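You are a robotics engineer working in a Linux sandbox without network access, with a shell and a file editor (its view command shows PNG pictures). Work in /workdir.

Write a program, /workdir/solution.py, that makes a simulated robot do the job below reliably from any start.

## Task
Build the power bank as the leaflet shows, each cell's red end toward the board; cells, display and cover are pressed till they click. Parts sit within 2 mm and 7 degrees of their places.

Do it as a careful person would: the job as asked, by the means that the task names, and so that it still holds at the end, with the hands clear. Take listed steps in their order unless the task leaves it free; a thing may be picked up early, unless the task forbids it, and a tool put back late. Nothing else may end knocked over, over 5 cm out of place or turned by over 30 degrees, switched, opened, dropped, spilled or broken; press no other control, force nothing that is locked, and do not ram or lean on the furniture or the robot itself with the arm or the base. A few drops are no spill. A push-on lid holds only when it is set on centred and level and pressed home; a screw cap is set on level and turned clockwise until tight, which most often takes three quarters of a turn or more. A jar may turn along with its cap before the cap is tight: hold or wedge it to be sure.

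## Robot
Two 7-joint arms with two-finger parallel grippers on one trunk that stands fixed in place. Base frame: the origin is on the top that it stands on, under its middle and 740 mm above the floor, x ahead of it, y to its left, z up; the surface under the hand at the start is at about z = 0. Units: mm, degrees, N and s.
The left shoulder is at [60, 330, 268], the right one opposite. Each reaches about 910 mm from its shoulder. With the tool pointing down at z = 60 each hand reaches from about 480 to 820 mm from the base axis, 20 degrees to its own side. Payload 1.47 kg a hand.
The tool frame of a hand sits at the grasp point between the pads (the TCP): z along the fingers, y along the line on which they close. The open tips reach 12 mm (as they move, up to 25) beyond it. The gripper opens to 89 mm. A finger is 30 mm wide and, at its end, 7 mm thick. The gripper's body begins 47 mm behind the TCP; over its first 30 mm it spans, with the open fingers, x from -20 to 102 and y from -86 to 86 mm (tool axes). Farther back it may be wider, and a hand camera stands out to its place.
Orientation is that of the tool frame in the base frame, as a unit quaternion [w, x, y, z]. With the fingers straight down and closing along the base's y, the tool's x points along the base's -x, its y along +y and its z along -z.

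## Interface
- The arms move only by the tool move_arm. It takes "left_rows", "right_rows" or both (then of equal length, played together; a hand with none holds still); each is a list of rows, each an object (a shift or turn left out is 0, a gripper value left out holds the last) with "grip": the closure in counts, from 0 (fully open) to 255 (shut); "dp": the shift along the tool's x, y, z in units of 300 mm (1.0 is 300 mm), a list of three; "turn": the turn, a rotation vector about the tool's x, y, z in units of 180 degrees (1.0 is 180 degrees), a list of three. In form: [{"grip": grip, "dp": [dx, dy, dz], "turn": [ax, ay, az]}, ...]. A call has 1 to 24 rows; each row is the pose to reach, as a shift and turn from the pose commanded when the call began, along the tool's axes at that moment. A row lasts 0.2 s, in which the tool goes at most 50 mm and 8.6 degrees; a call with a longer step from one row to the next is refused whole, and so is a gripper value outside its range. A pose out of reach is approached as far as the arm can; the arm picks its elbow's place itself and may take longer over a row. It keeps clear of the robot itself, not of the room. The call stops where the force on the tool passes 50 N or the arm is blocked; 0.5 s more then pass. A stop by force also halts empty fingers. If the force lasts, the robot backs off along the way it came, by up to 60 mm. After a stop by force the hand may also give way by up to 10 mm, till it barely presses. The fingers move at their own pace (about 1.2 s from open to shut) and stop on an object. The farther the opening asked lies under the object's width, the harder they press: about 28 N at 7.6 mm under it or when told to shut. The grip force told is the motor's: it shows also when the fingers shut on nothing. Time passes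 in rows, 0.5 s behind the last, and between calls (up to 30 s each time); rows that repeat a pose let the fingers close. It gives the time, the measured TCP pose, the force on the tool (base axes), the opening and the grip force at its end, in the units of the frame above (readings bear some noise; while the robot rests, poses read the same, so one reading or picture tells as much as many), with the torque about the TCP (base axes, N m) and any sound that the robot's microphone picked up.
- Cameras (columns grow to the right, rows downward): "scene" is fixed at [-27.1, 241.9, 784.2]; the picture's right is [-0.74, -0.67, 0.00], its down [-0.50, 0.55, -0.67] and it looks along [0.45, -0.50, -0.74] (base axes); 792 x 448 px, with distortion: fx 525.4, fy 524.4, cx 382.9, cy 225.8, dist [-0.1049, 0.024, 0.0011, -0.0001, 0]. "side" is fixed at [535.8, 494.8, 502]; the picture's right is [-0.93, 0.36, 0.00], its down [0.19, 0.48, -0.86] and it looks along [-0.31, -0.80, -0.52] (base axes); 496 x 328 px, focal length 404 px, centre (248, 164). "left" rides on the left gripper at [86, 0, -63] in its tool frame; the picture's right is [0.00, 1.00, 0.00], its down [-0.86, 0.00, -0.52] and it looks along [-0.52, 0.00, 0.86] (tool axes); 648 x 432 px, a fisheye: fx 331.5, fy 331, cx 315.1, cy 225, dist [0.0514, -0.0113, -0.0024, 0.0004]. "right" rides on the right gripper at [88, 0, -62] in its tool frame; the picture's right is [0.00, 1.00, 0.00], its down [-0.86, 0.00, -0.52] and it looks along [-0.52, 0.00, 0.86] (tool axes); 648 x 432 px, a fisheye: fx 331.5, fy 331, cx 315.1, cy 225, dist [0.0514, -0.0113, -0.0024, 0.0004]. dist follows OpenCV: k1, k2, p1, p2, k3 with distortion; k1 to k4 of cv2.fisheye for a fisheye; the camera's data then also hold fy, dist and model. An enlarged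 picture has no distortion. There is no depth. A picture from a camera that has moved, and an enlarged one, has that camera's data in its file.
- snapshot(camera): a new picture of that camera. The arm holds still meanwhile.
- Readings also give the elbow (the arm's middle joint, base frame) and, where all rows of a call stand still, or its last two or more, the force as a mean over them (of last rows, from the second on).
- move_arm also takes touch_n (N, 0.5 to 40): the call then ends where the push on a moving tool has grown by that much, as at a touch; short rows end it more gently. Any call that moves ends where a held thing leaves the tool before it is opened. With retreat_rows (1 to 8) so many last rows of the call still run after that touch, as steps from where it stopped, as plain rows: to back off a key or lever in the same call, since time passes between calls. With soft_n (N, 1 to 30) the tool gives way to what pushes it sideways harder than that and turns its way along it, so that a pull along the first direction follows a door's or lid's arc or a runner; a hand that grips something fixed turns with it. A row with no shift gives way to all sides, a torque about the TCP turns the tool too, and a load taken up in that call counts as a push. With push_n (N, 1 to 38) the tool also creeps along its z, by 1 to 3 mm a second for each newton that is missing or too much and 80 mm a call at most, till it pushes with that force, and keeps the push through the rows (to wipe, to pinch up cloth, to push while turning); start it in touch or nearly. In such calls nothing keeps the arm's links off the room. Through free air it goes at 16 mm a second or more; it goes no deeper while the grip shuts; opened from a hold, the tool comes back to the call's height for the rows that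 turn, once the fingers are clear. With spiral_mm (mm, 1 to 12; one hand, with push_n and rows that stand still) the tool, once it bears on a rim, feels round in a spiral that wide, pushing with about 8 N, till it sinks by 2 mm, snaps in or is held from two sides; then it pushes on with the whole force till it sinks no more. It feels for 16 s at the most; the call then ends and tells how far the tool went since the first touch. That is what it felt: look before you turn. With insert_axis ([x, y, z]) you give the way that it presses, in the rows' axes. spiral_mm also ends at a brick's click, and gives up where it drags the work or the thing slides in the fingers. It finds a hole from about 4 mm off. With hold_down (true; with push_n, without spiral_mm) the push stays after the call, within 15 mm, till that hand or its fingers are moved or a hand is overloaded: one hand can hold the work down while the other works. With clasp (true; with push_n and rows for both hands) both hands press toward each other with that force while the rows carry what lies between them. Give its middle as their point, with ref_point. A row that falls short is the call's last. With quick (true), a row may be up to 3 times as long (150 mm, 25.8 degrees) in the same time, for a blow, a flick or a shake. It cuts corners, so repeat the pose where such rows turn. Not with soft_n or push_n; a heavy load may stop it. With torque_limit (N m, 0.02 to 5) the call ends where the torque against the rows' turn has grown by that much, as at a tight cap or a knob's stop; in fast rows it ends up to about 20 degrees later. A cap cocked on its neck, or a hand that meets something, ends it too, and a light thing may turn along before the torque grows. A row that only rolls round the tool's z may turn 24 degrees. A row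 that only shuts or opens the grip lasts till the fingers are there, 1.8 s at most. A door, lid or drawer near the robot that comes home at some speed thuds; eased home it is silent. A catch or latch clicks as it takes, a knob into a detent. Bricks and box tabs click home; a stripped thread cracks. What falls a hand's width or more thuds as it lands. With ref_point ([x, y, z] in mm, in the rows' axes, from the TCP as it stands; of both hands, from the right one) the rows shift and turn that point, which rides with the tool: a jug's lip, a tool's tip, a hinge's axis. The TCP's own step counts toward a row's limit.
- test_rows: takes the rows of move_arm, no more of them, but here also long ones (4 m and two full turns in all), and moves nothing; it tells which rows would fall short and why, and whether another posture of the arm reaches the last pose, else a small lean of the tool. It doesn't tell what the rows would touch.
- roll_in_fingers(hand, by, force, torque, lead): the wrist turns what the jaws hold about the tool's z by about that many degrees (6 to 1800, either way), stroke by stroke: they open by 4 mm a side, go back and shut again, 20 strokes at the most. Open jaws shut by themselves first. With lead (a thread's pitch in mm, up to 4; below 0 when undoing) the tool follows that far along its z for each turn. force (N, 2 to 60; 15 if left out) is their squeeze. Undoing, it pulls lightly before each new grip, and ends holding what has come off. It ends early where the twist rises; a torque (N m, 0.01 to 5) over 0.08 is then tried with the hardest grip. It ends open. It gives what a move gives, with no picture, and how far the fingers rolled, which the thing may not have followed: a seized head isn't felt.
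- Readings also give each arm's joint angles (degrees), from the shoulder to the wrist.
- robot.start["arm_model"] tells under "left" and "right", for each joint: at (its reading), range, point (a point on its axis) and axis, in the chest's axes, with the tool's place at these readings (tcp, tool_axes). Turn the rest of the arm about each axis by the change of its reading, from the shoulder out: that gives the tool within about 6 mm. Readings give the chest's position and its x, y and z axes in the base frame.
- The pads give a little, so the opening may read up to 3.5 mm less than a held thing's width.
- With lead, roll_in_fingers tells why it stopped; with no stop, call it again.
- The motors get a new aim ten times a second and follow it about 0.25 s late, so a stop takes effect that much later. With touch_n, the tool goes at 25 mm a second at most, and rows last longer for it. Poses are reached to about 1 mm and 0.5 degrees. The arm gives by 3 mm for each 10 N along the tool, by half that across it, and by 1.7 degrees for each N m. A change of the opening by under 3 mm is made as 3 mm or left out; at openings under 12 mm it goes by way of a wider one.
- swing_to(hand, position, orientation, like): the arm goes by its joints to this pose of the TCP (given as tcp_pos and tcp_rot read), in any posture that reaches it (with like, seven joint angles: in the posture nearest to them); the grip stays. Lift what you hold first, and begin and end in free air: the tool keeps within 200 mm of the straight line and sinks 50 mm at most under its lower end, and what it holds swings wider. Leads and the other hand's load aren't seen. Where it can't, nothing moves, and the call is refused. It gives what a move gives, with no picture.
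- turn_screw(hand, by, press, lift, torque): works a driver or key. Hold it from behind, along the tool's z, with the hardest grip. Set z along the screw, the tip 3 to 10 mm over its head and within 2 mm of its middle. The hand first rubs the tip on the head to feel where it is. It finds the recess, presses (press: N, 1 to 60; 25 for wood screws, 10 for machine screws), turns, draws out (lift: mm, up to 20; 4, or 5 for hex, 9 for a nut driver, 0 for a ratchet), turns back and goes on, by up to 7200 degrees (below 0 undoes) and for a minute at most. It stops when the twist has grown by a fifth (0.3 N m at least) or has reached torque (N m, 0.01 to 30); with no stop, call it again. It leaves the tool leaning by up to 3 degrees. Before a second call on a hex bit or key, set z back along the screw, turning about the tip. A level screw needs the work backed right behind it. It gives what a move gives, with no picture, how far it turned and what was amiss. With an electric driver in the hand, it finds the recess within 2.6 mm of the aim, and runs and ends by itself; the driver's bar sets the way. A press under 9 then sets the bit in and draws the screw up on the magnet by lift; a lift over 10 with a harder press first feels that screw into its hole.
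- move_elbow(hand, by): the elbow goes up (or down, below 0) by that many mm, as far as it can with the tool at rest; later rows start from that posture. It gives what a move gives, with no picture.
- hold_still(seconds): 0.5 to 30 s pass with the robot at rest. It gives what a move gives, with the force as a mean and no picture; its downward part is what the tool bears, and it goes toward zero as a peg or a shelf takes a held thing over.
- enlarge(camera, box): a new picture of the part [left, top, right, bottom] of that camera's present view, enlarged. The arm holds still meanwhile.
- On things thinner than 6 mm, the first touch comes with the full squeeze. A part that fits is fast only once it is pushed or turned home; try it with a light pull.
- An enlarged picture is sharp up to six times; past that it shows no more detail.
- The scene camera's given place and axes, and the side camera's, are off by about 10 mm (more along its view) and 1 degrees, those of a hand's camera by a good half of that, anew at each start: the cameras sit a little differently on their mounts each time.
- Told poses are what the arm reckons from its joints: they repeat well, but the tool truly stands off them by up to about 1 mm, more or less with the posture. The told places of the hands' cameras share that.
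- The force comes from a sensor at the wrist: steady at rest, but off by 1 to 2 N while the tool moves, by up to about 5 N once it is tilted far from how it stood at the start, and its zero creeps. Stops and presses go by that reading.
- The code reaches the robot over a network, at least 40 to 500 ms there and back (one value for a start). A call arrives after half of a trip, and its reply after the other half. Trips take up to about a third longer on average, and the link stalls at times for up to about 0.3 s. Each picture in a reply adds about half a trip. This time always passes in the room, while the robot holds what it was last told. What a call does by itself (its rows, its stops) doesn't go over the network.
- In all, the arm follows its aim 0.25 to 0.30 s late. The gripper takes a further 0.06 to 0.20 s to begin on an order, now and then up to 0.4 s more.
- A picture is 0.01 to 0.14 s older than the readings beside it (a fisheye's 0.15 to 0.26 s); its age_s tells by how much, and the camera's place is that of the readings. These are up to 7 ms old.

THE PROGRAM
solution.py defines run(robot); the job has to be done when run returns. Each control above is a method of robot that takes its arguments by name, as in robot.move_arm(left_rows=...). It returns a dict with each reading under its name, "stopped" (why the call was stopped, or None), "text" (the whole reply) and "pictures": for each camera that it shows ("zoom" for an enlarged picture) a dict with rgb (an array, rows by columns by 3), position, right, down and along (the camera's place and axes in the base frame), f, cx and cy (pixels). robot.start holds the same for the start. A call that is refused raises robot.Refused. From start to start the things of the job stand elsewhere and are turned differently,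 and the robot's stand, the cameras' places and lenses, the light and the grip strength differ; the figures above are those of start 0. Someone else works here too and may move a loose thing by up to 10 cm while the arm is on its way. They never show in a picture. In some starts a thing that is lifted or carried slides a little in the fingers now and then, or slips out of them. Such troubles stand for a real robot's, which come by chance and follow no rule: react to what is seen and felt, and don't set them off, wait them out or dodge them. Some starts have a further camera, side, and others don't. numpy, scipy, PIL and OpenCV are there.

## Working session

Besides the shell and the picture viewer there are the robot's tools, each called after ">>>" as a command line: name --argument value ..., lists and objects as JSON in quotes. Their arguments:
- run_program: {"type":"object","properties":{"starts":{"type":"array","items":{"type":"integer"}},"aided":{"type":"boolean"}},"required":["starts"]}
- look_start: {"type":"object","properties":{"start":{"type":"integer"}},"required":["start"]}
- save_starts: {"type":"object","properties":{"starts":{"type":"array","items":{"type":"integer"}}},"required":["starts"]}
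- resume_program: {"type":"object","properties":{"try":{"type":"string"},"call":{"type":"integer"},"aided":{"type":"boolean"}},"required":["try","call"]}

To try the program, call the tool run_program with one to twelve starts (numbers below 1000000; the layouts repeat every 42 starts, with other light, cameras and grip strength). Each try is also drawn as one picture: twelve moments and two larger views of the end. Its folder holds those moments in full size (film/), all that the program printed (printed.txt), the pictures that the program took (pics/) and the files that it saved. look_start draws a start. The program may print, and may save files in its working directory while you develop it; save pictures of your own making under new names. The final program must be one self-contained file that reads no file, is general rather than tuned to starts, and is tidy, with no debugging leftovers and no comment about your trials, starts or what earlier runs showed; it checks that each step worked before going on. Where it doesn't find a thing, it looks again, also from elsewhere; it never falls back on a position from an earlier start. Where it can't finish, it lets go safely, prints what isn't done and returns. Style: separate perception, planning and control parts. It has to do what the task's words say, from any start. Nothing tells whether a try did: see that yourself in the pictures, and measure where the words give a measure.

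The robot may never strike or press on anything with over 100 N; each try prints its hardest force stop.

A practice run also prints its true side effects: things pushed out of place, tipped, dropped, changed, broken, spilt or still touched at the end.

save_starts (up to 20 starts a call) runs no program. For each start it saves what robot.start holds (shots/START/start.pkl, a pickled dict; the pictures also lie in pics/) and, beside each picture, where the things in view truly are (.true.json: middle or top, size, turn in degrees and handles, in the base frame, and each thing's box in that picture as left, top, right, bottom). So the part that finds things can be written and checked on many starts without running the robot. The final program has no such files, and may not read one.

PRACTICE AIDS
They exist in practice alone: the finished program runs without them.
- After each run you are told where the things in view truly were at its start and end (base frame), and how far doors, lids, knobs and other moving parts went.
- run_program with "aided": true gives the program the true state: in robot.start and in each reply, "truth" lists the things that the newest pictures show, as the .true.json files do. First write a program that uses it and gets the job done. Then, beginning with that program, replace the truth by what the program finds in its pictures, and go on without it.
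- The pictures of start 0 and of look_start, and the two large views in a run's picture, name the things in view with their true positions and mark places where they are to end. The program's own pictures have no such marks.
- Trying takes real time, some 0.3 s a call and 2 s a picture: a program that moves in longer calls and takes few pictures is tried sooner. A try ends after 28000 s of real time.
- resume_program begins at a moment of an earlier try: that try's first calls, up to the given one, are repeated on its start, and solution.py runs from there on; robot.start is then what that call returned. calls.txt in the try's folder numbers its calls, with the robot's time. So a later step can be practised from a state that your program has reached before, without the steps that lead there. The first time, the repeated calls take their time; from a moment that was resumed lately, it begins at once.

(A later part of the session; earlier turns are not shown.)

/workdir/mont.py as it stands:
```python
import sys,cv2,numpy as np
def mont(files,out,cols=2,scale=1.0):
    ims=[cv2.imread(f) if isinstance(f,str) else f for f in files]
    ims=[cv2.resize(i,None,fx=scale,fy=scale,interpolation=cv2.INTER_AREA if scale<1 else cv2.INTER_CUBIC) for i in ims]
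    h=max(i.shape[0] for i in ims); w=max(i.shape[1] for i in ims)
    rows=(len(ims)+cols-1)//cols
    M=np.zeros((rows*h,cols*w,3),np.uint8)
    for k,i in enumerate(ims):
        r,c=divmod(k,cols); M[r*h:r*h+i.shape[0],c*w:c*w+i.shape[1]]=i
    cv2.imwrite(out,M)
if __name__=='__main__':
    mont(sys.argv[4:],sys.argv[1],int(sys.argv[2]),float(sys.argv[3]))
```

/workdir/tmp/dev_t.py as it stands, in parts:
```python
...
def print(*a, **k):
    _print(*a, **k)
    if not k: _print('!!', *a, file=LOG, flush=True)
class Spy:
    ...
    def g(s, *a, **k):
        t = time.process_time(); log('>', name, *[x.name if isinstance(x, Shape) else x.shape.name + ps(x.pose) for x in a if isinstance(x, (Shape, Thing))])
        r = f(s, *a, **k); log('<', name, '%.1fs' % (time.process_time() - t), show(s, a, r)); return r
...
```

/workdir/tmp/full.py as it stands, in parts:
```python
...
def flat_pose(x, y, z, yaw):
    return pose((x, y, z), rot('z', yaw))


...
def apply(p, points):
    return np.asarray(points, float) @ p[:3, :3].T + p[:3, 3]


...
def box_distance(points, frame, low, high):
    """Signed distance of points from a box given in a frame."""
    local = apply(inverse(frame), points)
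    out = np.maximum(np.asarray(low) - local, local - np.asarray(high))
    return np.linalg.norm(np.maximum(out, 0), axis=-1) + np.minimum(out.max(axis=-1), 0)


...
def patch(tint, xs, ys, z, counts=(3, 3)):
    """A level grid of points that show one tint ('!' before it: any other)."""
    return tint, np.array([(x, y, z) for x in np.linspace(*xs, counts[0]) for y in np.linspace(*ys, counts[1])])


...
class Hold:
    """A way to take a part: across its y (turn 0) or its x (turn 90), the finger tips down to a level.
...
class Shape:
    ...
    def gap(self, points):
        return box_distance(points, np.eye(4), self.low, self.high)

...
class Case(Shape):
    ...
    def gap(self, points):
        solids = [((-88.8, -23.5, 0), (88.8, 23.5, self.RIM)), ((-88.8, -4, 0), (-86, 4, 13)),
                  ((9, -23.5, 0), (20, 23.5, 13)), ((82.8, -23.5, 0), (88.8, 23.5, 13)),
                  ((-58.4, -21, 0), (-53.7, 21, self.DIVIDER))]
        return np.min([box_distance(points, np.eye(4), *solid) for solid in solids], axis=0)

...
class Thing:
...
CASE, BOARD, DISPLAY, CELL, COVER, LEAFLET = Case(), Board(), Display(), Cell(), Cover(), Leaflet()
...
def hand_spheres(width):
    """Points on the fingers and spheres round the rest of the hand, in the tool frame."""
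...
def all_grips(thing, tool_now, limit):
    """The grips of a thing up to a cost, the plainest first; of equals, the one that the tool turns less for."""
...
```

```bash
cd /workdir && grep -v "examine\|fit_lying\|hold_still" runs/039_start53/log.txt | awk '/> fetch board/{f=1} f{print}' | cut -c1-140 | grep -v "^  #.*move_arm [0-9] " | head -120
```

```text
> fetch board
> plan board(333.9 94.0 7.4 | -0.2 3.0 -87.7)
< plan 0.3s cost 0 open 47.0 swing False (333.9 96.6 34.4 | 179.8 3.0 -87.7)
  #74 move_arm 10 {}  [331.5 -82.6 241.8] w 46.8 F [ 0.3  0.6 -0.2]   [-20 -36  52 133  29  73  73] 
  fit p25 refit board span 3 q 1.00 n 236 (334.2 92.6 9.5 | -0.1 3.0 -87.5) d [ 1.3  0.3  2.2 -0.  -0.   0.1]
> plan board(334.2 92.6 9.5 | -0.1 3.0 -87.5)
< plan 0.2s cost 0 open 47.0 swing False (334.2 95.2 36.5 | 179.9 3.0 -87.5)
< fetch 0.7s 
> place board
  #82 move_arm 10 {}  [ 330.2 -150.6   60. ] w 35.6 F [ 0.1  0.8 -0.8]   [-39 -29  78 155  46  41  88] 
  #83 move_arm 10 {}  [ 330.6 -149.5   59.7] w 35.6 F [-0.1  0.5 -0.7]   [-28 -18  67 157  30  34  30] 
  #84 move_arm 10 {}  [ 329.3 -150.1   59.8] w 35.6 F [ 0.   0.8 -0.7]   [-17 -13  54 158  20  32 -31] 
  #85 move_arm 10 {}  [ 352.1 -267.1   58.7] w 26.8 F [ 0.2  0.8 -0.1]  stopped in row 10 (right hand): the held thing left the tool [-15 -1
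!! board: the board slipped out of the fingers
> review
> sweep
  snapshot p26 (354.1 -251.1 109.0 | -179.9 -0.2 82.8)
< sweep 3.9s leaflet 0.77 (645.1 -54.5 0.0 | 0.0 0.0 -90.5)
  fit p34 refit case span 3 q 0.97 n 602 (349.9 -192.1 3.0 | -0.1 -0.2 91.7) d [-0.3  0.2 -0.  -0.   0.1 -0. ]
  fit p35 refit board span 3 q 0.66 n 199 (342.5 -207.7 9.5 | 0.0 0.0 93.2) d [-0.2 -0.8 -1.3  0.   0.   2.7]
  fit p35 refit board span 3 q 0.89 n 236 (341.5 -207.5 11.0 | 14.0 2.4 89.8) d [-0.   0.3  0.1  3.8  0.2 -0.8]
< review 4.6s 
> fetch board
> plan board(341.3 -207.9 9.6 | 14.0 2.4 89.8)
< plan 0.0s None
> shift board(341.3 -207.9 9.6 | 14.0 2.4 89.8)
> plan board(341.3 -207.9 9.6 | 14.0 2.4 89.8)
< plan 0.5s cost 44 open 30.1 swing False (341.1 -206.6 41.7 | 177.6 -6.0 0.0)
  #101 move_arm 10 {}  [ 338.9 -211.6   98.3] w 29.6 F [ 0.1  1.  -0.2]   [-20 -32  52 162  33  41 -12] 
  fit p36 refit board span 3 q 0.66 n 199 (343.7 -207.7 10.9 | 0.0 0.0 90.0) d [ 0.2 -2.4  1.3  0.   0.   0.2]
  fit p36 refit board span 3 q 0.71 n 211 (342.3 -208.0 11.1 | 13.0 2.7 89.7) d [-0.1 -0.6  1.7 -0.9  0.3 -0.1]
  fit p36 refit board span 12 q 0.66 n 199 (343.7 -207.7 11.0 | 0.0 0.0 90.0) d [ 0.2 -2.4  1.4  0.   0.   0.2]
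  fit p36 refit board span 12 q 0.71 n 211 (342.3 -208.0 11.1 | 13.0 2.7 89.7) d [-0.1 -0.6  1.7 -0.9  0.3 -0.1]
  fit p36 refit board span 8 q 0.57 n 166 (335.8 -224.8 -5.1 | -0.0 -0.0 -90.0) d [  1.2  -5.4 -14.7  -0.   -0.    0.2]
  fit p36 refit board span 8 q 0.57 n 173 (336.3 -224.7 -2.1 | -7.6 -2.7 -90.2) d [  1.2  -4.9 -11.7  -7.6  -2.7  -0.2]
  fit p37 refit case span 3 q 0.84 n 580 (350.1 -192.0 2.9 | -0.1 -0.1 91.7) d [ 0.1 -0.2 -0.1  0.   0.  -0. ]
  fit p37 refit case span 3 q 0.84 n 580 (350.1 -192.0 2.8 | 0.1 -0.1 91.7) d [ 0.1 -0.2 -0.2  0.2  0.1  0. ]
> plan board(341.0 -207.7 8.6 | 13.7 1.0 89.2)
< plan 0.5s cost 44 open 30.1 swing False (340.7 -207.2 40.6 | 179.0 -6.3 -0.7)
  #107 move_arm 10 {'touch_n': 4.0}  [ 340.9 -207.    39.4] w 29.6 F [0.1 0.9 0.1]   [-32 -17  67 165  33  21   4] 
> lay_down
  fit p38 refit_held board span 0 q 0.89 n 211 (341.2 -208.2 31.7 | 14.2 0.6 89.1) d [-0.4 -0.5  1.1  0.2 -0.7  0. ]
  fit p38 refit_held board span 2 q 0.89 n 211 (341.2 -208.2 31.7 | 14.2 0.6 89.1) d [-0.4 -0.5  1.1  0.2 -0.7  0. ]
  fit p38 refit_held board span 2 q 0.89 n 211 (341.2 -208.2 31.7 | 14.2 0.6 89.1) d [-0.4 -0.5  1.1  0.2 -0.7  0. ]
  #112 move_arm 10 {}  [ 276.7 -102.6   60.7] w 24.7 F [ 0.8  1.  -0.8]   [-27 -52  90 150  45  54  83] 
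  #114 move_arm 18 {'touch_n': 4.0}  [ 277.  -102.7   29. ] w 24.7 F [-0.1  1.3 -0.2]  stopped in row 18 (right hand): the force on the tool
  fit p39 refit board span 3 q 0.77 n 211 (280.9 -110.1 0.9 | -0.2 0.0 29.7) d [ 0.4 -0.2  0.6 -0.  -0.  -0.2]
  fit p39 refit board span 3 q 1.00 n 203 (280.9 -109.4 -1.2 | 0.3 -2.7 29.8) d [ 0.8  0.4 -1.4  0.5 -2.7 -0.1]
< lay_down 1.4s 
< shift 3.4s 
> plan board(281.1 -109.7 0.7 | 0.3 -2.7 29.8)
< plan 0.2s cost 0 open 47.0 swing False (276.6 -112.5 27.3 | -179.7 -2.7 29.8)
  #120 move_arm 10 {}  [ 273.2 -106.7   79. ] w 46.8 F [ 0.   1.  -0.8]   [-11 -32  67 159  37  42  19] 
  fit p40 refit board span 3 q 0.89 n 236 (281.0 -109.7 -0.0 | 0.3 -2.7 29.7) d [-0.1  0.  -0.7 -0.   0.  -0.1]
  fit p40 refit board span 3 q 0.89 n 236 (280.9 -109.8 -0.1 | 0.2 -1.1 29.8) d [-0.3  0.  -0.8 -0.1  1.5  0. ]
  fit p41 refit case span 3 q 0.96 n 727 (349.9 -191.8 2.7 | -0.1 -0.1 91.7) d [ 0.2  0.2 -0.2 -0.   0.1  0. ]
  fit p42 refit cell span 3 q 0.58 n 89 (251.1 -168.9 8.9 | -0.0 -0.0 104.3) d [-0.4  0.  -0.3  0.  -0.  -0.1]
  fit p42 refit cell span 3 q 0.59 n 88 (252.0 -168.4 9.9 | 0.0 -2.4 102.3) d [-0.1 -1.   0.7  0.  -2.4 -2.1]
  fit p42 refit cell span 12 q 0.59 n 86 (247.3 -173.8 3.3 | 0.0 0.0 104.7) d [-4.3  4.9 -5.9  0.   0.   0.3]
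  fit p42 refit cell span 12 q 0.59 n 88 (246.9 -173.9 2.9 | 0.1 2.3 106.6) d [-4.2  5.3 -6.3  0.1  2.3  2.1]
!! board: the cell is not seen where it was
> review
> sweep
  snapshot p43 (260.4 -159.8 110.2 | -179.7 0.0 40.4)
< sweep 0.4s leaflet 0.77 (645.1 -54.5 0.0 | 0.0 0.0 -90.5)
  fit p45 refit cell span 3 q 1.00 n 207 (185.8 -176.9 8.8 | -0.0 0.0 -154.7) d [ 0.3  0.7 -0.4  0.   0.  -0. ]
  fit p46 refit board span 3 q 1.00 n 203 (280.5 -110.0 -1.1 | 0.3 -2.7 29.8) d [-0.6 -0.  -1.1  0.  -0.   0. ]
  fit p47 refit cell span 3 q 0.94 n 171 (250.2 -170.2 7.0 | -0.0 0.0 104.4) d [-0.5  1.2 -2.2 -0.   0.   0. ]
  fit p47 refit cell span 3 q 0.93 n 171 (250.2 -170.2 7.0 | 0.0 0.0 104.4) d [-0.5  1.2 -2.2 -0.   0.   0. ]
< review 1.1s 
> fetch board
> plan board(281.0 -110.0 0.7 | 0.3 -2.7 29.8)
< plan 0.2s cost 0 open 47.0 swing False (276.5 -112.7 27.3 | -179.7 -2.7 29.8)
  fit p48 refit board span 3 q 0.91 n 236 (280.9 -109.7 -0.4 | 0.3 -2.7 29.8) d [-0.   0.3 -1.1  0.   0.   0. ]
  fit p48 refit board span 3 q 0.91 n 236 (280.8 -109.8 -0.4 | 0.4 -1.1 29.8) d [-0.2  0.3 -1.1  0.1  1.5  0. ]
  fit p49 refit case span 3 q 0.95 n 727 (349.9 -191.8 2.6 | -0.1 -0.0 91.7) d [-0.  -0.  -0.1  0.   0.   0. ]
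  fit p50 refit cell span 3 q 0.56 n 90 (251.1 -169.0 8.8 | 0.0 -0.0 104.3) d [ 0.4  0.1 -0.4  0.  -0.  -0.2]
  fit p50 refit cell span 3 q 0.56 n 89 (251.9 -168.5 9.8 | 0.0 -2.3 102.5) d [ 0.7 -0.9  0.6  0.  -2.3 -2. ]
  fit p50 refit cell span 12 q 0.58 n 88 (247.4 -173.9 3.2 | 0.0 0.0 104.8) d [-3.4  4.9 -6.   0.   0.   0.3]
  fit p50 refit cell span 12 q 0.58 n 88 (246.9 -173.9 2.8 | 0.2 2.5 106.6) d [-3.3  5.3 -6.4  0.1  2.5  2.2]
!! board: the cell is not seen where it was
> review
> sweep
  snapshot p51 (263.8 -168.2 109.5 | -179.9 0.1 4.9)
< sweep 0.5s leaflet 0.77 (645.1 -54.5 0.0 | 0.0 0.0 -90.5)
  fit p53 refit cell span 3 q 0.96 n 207 (185.9 -176.9 9.1 | 0.0 0.0 -154.7) d [-0.   0.1  0.4 -0.   0.   0. ]
  fit p54 refit board span 3 q 0.93 n 203 (280.2 -109.5 -0.9 | 0.3 -2.7 29.8) d [-1.1  0.6 -1.5 -0.   0.   0. ]
  fit p54 refit board span 3 q 1.00 n 203 (280.3 -109.7 -0.7 | -0.2 -1.7 29.9) d [-1.1  0.4 -1.3 -0.5  0.9  0.1]
  fit p55 refit cell span 3 q 0.91 n 171 (251.1 -169.2 9.0 | 0.0 0.0 104.4) d [ 0.   0.  -0.1 -0.   0.  -0. ]
  fit p55 refit cell span 3 q 0.88 n 171 (251.6 -169.3 9.8 | 0.0 1.3 105.2) d [-0.2 -0.5  0.8  0.   1.3  0.8]
< review 1.2s 
> fetch board
> plan board(280.7 -110.0 0.4 | -0.2 -1.7 29.9)
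< plan 0.2s cost 0 open 47.0 swing False (276.5 -112.4 27.1 | 179.8 -1.7 29.9)
  fit p56 refit board span 3 q 0.89 n 236 (280.9 -110.0 -0.2 | -0.2 -1.7 30.0) d [ 0.1 -0.  -0.7  0.   0.   0.1]
  fit p56 refit board span 3 q 0.88 n 236 (280.7 -110.0 -0.3 | 0.4 -0.7 29.8) d [-0.   0.  -0.8  0.5  1.  -0.1]
  fit p57 refit case span 3 q 0.96 n 727 (349.8 -192.0 2.6 | -0.1 -0.0 91.7) d [-0.1  0.1 -0.   0.   0.  -0. ]
  fit p58 refit cell span 3 q 0.64 n 90 (251.0 -169.0 8.8 | 0.0 0.0 104.3) d [ 0.2 -0.  -0.1  0.  -0.  -0.1]
  fit p58 refit cell span 3 q 0.65 n 88 (252.2 -168.3 10.1 | 0.1 -2.7 102.1) d [ 0.6 -1.3  1.2 -0.  -2.7 -2.3]
  fit p58 refit cell span 12 q 0.56 n 86 (247.1 -174.4 3.0 | 0.0 0.0 104.8) d [-4.   5.2 -6.   0.   0.   0.4]
  fit p58 refit cell span 12 q 0.59 n 88 (246.5 -174.5 2.4 | 0.2 2.9 107.1) d [-4.   5.8 -6.5  0.1  2.9  2.7]
> plan board(280.9 -110.0 -0.2 | -0.2 -1.7 30.0)
< plan 0.1s cost 0 open 47.0 swing False (276.7 -112.3 26.4 | 179.8 -1.7 30.0)
< fetch 0.9s 
> place board
  #158 move_arm 10 {}  [ 351.5 -267.2   59. ] w 35.6 F [-0.9  1.2 -0.6]   [-12 -14  27 163  13  30 -88] 
  fit p59 refit_held board span 0 q 0.93 n 236 (351.2 -265.0 30.6 | 0.6 4.2 91.1) d [-1.8  0.2 -1.5  0.8  4.1 -0.3]
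  fit p59 refit_held board span 2 q 0.93 n 236 (351.2 -265.0 30.6 | 0.6 4.2 91.1) d [-1.8  0.2 -1.5  0.8  4.1 -0.3]
  fit p59 refit_held board span 2 q 0.93 n 236 (351.2 -265.0 30.6 | 0.6 4.2 91.1) d [-1.8  0.2 -1.5  0.8  4.1 -0.3]
  fit p60 refit case span 3 q 0.97 n 504 (349.8 -192.5 2.9 | -0.1 -0.2 91.7) d [-0.5 -0.   0.3 -0.  -0.2  0. ]
  fit p61 refit_held board span 0 q 0.69 n 236 (352.7 -263.7 19.7 | -0.0 0.3 91.7) d [ 0.4 -0.   0.4  0.   0.9 -0.2]
  fit p61 refit_held board span 2 q 0.69 n 236 (352.7 -263.7 19.7 | -0.1 0.3 91.7) d [ 0.4 -0.   0.4  0.   0.9 -0.2]
  fit p61 refit_held board span 2 q 0.69 n 236 (352.7 -263.7 19.7 | -0.0 0.3 91.7) d [ 0.4 -0.   0.4  0.   0.9 -0.2]
  fit p61 refit_held board span 5 q 0.70 n 236 (352.7 -263.6 19.8 | -0.1 0.3 91.7) d [ 0.4 -0.   0.4  0.   0.8 -0.1]
  fit p61 refit_held board span 5 q 0.69 n 236 (352.7 -263.7 19.7 | -0.0 0.4 91.7) d [  1.   -0.    0.5   0.1 -11.1  -0.2]
  fit p61 refit_held board span 5 q 0.70 n 236 (352.7 -263.6 19.8 | -0.1 0.2 91.7) d [-0.2 -0.   0.4 -0.  12.8 -0.1]
  fit p61 refit_held board span 5 q 0.69 n 236 (352.7 -263.9 19.4 | 0.2 0.6 91.5) d [  1.5  -0.    0.5   0.4 -23.8  -0.3]
  fit p61 refit_held board span 5 q 0.67 n 236 (352.5 -260.6 22.3 | -1.1 -17.8 92.8) d [ 2.9  0.1  1.5 -0.6  7.7  0.9]
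  fit p61 refit_held board span 10 q 0.70 n 236 (352.7 -263.6 19.8 | -0.1 0.3 91.7) d [ 0.4 -0.   0.4  0.   0.9 -0.1]
  fit p62 refit case span 3 q 0.97 n 488 (349.8 -192.3 2.9 | -0.1 -0.2 91.7) d [ 0.1  0.   0.  -0.  -0.  -0. ]
```

```bash
cd /workdir && grep -v "examine\|fit_lying\|hold_still" runs/039_start53/log.txt | awk '/> place display/{f=1} f{print}' | cut -c1-140 | head -32; grep -c . runs/039_start53/log.txt; grep "examine display" runs/039_start53/log.txt | awk '$8>0.6' | cut -c1-120 | tail -5
```

```text
> place display
  #182 move_arm 10 {}  [389.5 -23.7  61.5] w 23.9 F [-0.3  0.8 -0.5]   [ 14  14  29 133 -12  36  20] 
  #183 move_arm 10 {}  [ 367.4 -154.1   64. ] w 23.9 F [-0.7  0.9  0.1]   [  9  -4  21 152   3  31  64] 
  #184 move_arm 8 {}  [ 354.8 -236.7   65.8] w 15.6 F [-0.3  0.9 -0.3]  stopped in row 7 (right hand): the held thing left the tool;  
!! display: the display slipped out of the fingers
> review
  #185 move_arm 1 {} grip 0 [ 354.8 -237.    65.5] w 88.9 F [-0.2  1.  -0.4]    
  #186 move_arm 2 {}  [ 355.  -248.2  109.8] w 88.9 F [-0.7  1.1 -0.1]    
> sweep
  snapshot p66 (355.1 -248.0 109.7 | 179.9 -0.1 -87.2)
< sweep 14.6s leaflet 0.77 (645.1 -54.5 0.0 | 0.0 0.0 -90.5)
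  fit p90 refit case span 3 q 0.94 n 584 (351.5 -193.0 3.0 | -0.1 -0.2 89.7) d [ 0.4 -0.2  0.1  0.   0.1 -0. ]
  fit p90 refit case span 3 q 0.94 n 584 (351.5 -193.0 3.0 | -0.1 -0.2 89.7) d [ 0.4 -0.2  0.2  0.   0.1 -0. ]
  fit p91 refit display span 3 q 0.98 n 212 (358.9 -207.4 4.4 | -0.2 -0.1 116.1) d [ 0.1 -0.  -0.1  0.  -0.  -0. ]
< review 15.3s 
> fetch display
> plan display(358.9 -207.4 4.4 | -0.2 -0.1 116.1)
< plan 0.0s None
> shift display(358.9 -207.4 4.4 | -0.2 -0.1 116.1)
> plan display(358.9 -207.4 4.4 | -0.2 -0.1 116.1)
< plan 0.0s None
< shift 0.0s 
> plan display(358.9 -207.4 4.4 | -0.2 -0.1 116.1)
< plan 0.0s None
!! display: there is no way to take the display
> review
  #214 move_arm 1 {}  [ 360.5 -220.2  109.8] w 88.9 F [-0.1  0.5 -0.3]    
  fit p92 refit case span 3 q 0.90 n 621 (351.5 -192.7 2.9 | -0.1 -0.2 89.7) d [ 0.3  0.1 -0.   0.  -0.  -0. ]
  fit p92 refit case span 3 q 0.90 n 621 (351.5 -192.7 2.9 | -0.1 -0.2 89.7) d [ 0.3  0.1 -0.1  0.  -0.  -0. ]
  fit p93 refit cover span 3 q 0.99 n 261 (456.7 -135.8 2.9 | 0.0 0.0 71.2) d [-0.5 -0.5 -0.   0.   0.   0. ]
  fit p94 refit display span 3 q 0.98 n 212 (358.9 -207.3 4.6 | -0.2 -0.1 116.1) d [ 0.2  0.   0.3 -0.  -0.   0. ]
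< review 0.8s 
798
  fit p85 examine display span 8 q 0.63 n 46 (447.3 -212.1 14.0 | -0.0 0.0 -18.9) d [ 0.9  7.1  0.  -0.   0.  -8.9]
  fit p85 examine display span 12 q 0.63 n 46 (447.3 -212.1 14.0 | -0.0 0.0 -18.9) d [ 0.9  7.1  0.  -0.   0.  -8.9]
  fit p85 examine display span 12 q 0.63 n 46 (447.3 -212.1 14.0 | -0.0 0.0 -18.9) d [ 0.9  7.1  0.  -0.   0.  -8.9]
  fit p85 examine display span 8 q 0.67 n 55 (446.9 -213.3 14.2 | 0.0 -0.0 -18.9) d [ 0.6  5.9  0.2  0.  -0.  -8.9]
  fit p85 examine display span 12 q 0.67 n 55 (446.9 -213.3 14.2 | 0.0 -0.0 -18.9) d [ 0.6  5.9  0.2  0.  -0.  -8.9]
```

```bash
cd /workdir && python3 tmp/fits.py full 039_start53 66 90 85 91 92 37
```

```text
(no output)
```

View /workdir/tmp/a.png

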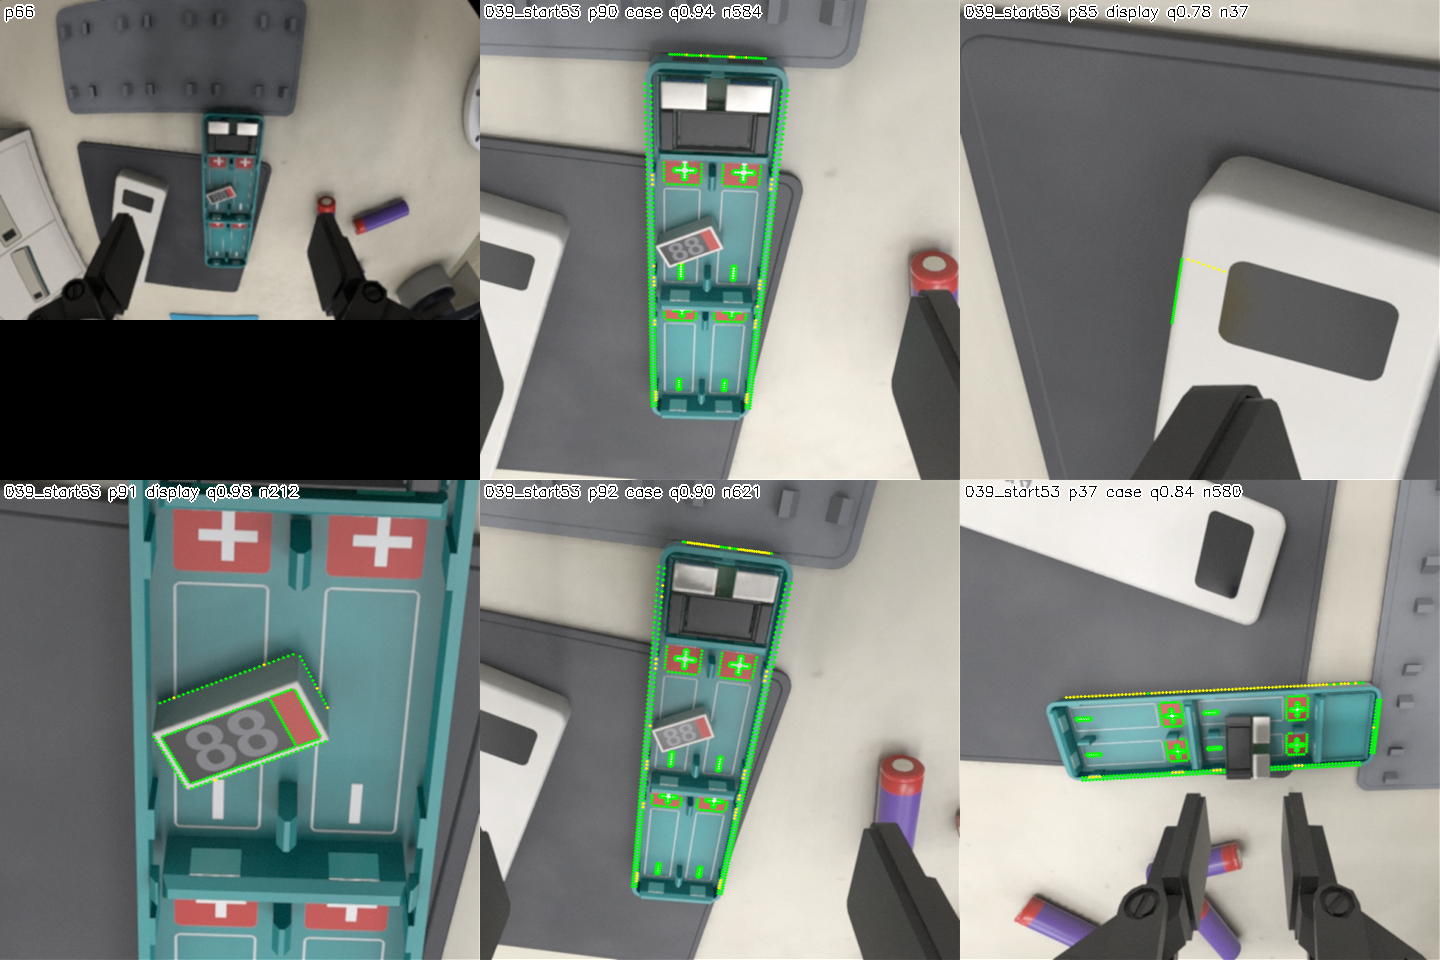

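```bash
cd /workdir && cat > tmp/mc_hollow.py <<'EOF'
import sys; sys.path.insert(0,'.'); sys.path.insert(0,'tmp')
from full import *
import time
I=np.eye(4)
def hollow_gap(points,rib=2.6,apron=6,wall=20.8):
    solid=np.minimum(CASE.gap(points),box_distance(points,I,(-88.8,-23.5-apron,0),(88.8,23.5+apron,Case.RIM)))
    room=np.max([-box_distance(points,I,(x-32.3,-wall,Case.FLOOR),(x+32.3,wall,99)) for x in Case.BAYS],axis=0)
    ribs=np.min([box_distance(points,I,(x+dx-3.3,-rib,0),(x+dx+3.3,rib,11)) for x in Case.BAYS for dx in (-23.9,23.9)],axis=0)
    return np.minimum(np.maximum(solid,room),ribs)
rng=np.random.default_rng(0)
def sample(shape):
    while True:
        p=flat_pose(rng.uniform(-53,12),rng.uniform(-21,21),2,rng.uniform(-180,180))
        pts=apply(p,patch('',(shape.low[0],shape.high[0]),(shape.low[1],shape.high[1]),5,(7,13))[1])
        if hollow_gap(pts,1.8,6,21.4).min()>0: return p
def test(shape,holds,n=150,**k):
    class S(type(shape)):
        def __init__(s): pass
    s=S(); s.holds=holds; s.low,s.high=shape.low,shape.high
    grips=all_grips(Thing(s,I),I,np.inf)
    P=[apply(g.tool,hand_spheres(g.opening)[:,:3][hand_spheres(g.opening)[:,3]==0]) for g in grips]; P=np.array(P)
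    ok=0; costs=[]
    for _ in range(n):
        p=sample(shape); g=hollow_gap(apply(p,P),**k).min(axis=1)-0.8
        if (g>=0).any(): ok+=1; costs.append(grips[np.argmax(g>=0)].cost)
    print(len(grips),'grips', ok/n, np.percentile(costs,(25,50,75,95)) if costs else '')
test(DISPLAY,DISPLAY.holds)
test(DISPLAY,(Hold(0,24,(3,4.5),(0,4,-4),pitch=50),Hold(90,12,(3,4.5),(0,4,-4,8,-8),pitch=50,cost=10)))
test(DISPLAY,(Hold(0,24,(3,4.5),(0,3,-3,6,-6,10,-10,14,-14),pitch=50),Hold(90,12,(3,4.5),(0,3,-3,6,-6,9,-9,13,-13,17,-17),pitch=50,cost=10)))
test(DISPLAY,(Hold(0,24,(3,4.5),(0,3,-3,6,-6,10,-10,14,-14),pitch=50),Hold(90,12,(3,4.5),(0,3,-3,6,-6,9,-9,13,-13,17,-17),pitch=50,cost=10)),rib=1.8,apron=0,wall=21.4)
EOF
OMP_NUM_THREADS=1 timeout 550 python3 tmp/mc_hollow.py
```

```text
56 grips 0.4666666666666667 [25. 28. 28. 35.]
704 grips 0.88 [19.5  24.   28.15 35.87]
1760 grips 0.9266666666666666 [17.6 23.2 28.  30.7]
1760 grips 1.0 [11.6 14.4 20.4 28.6]
```

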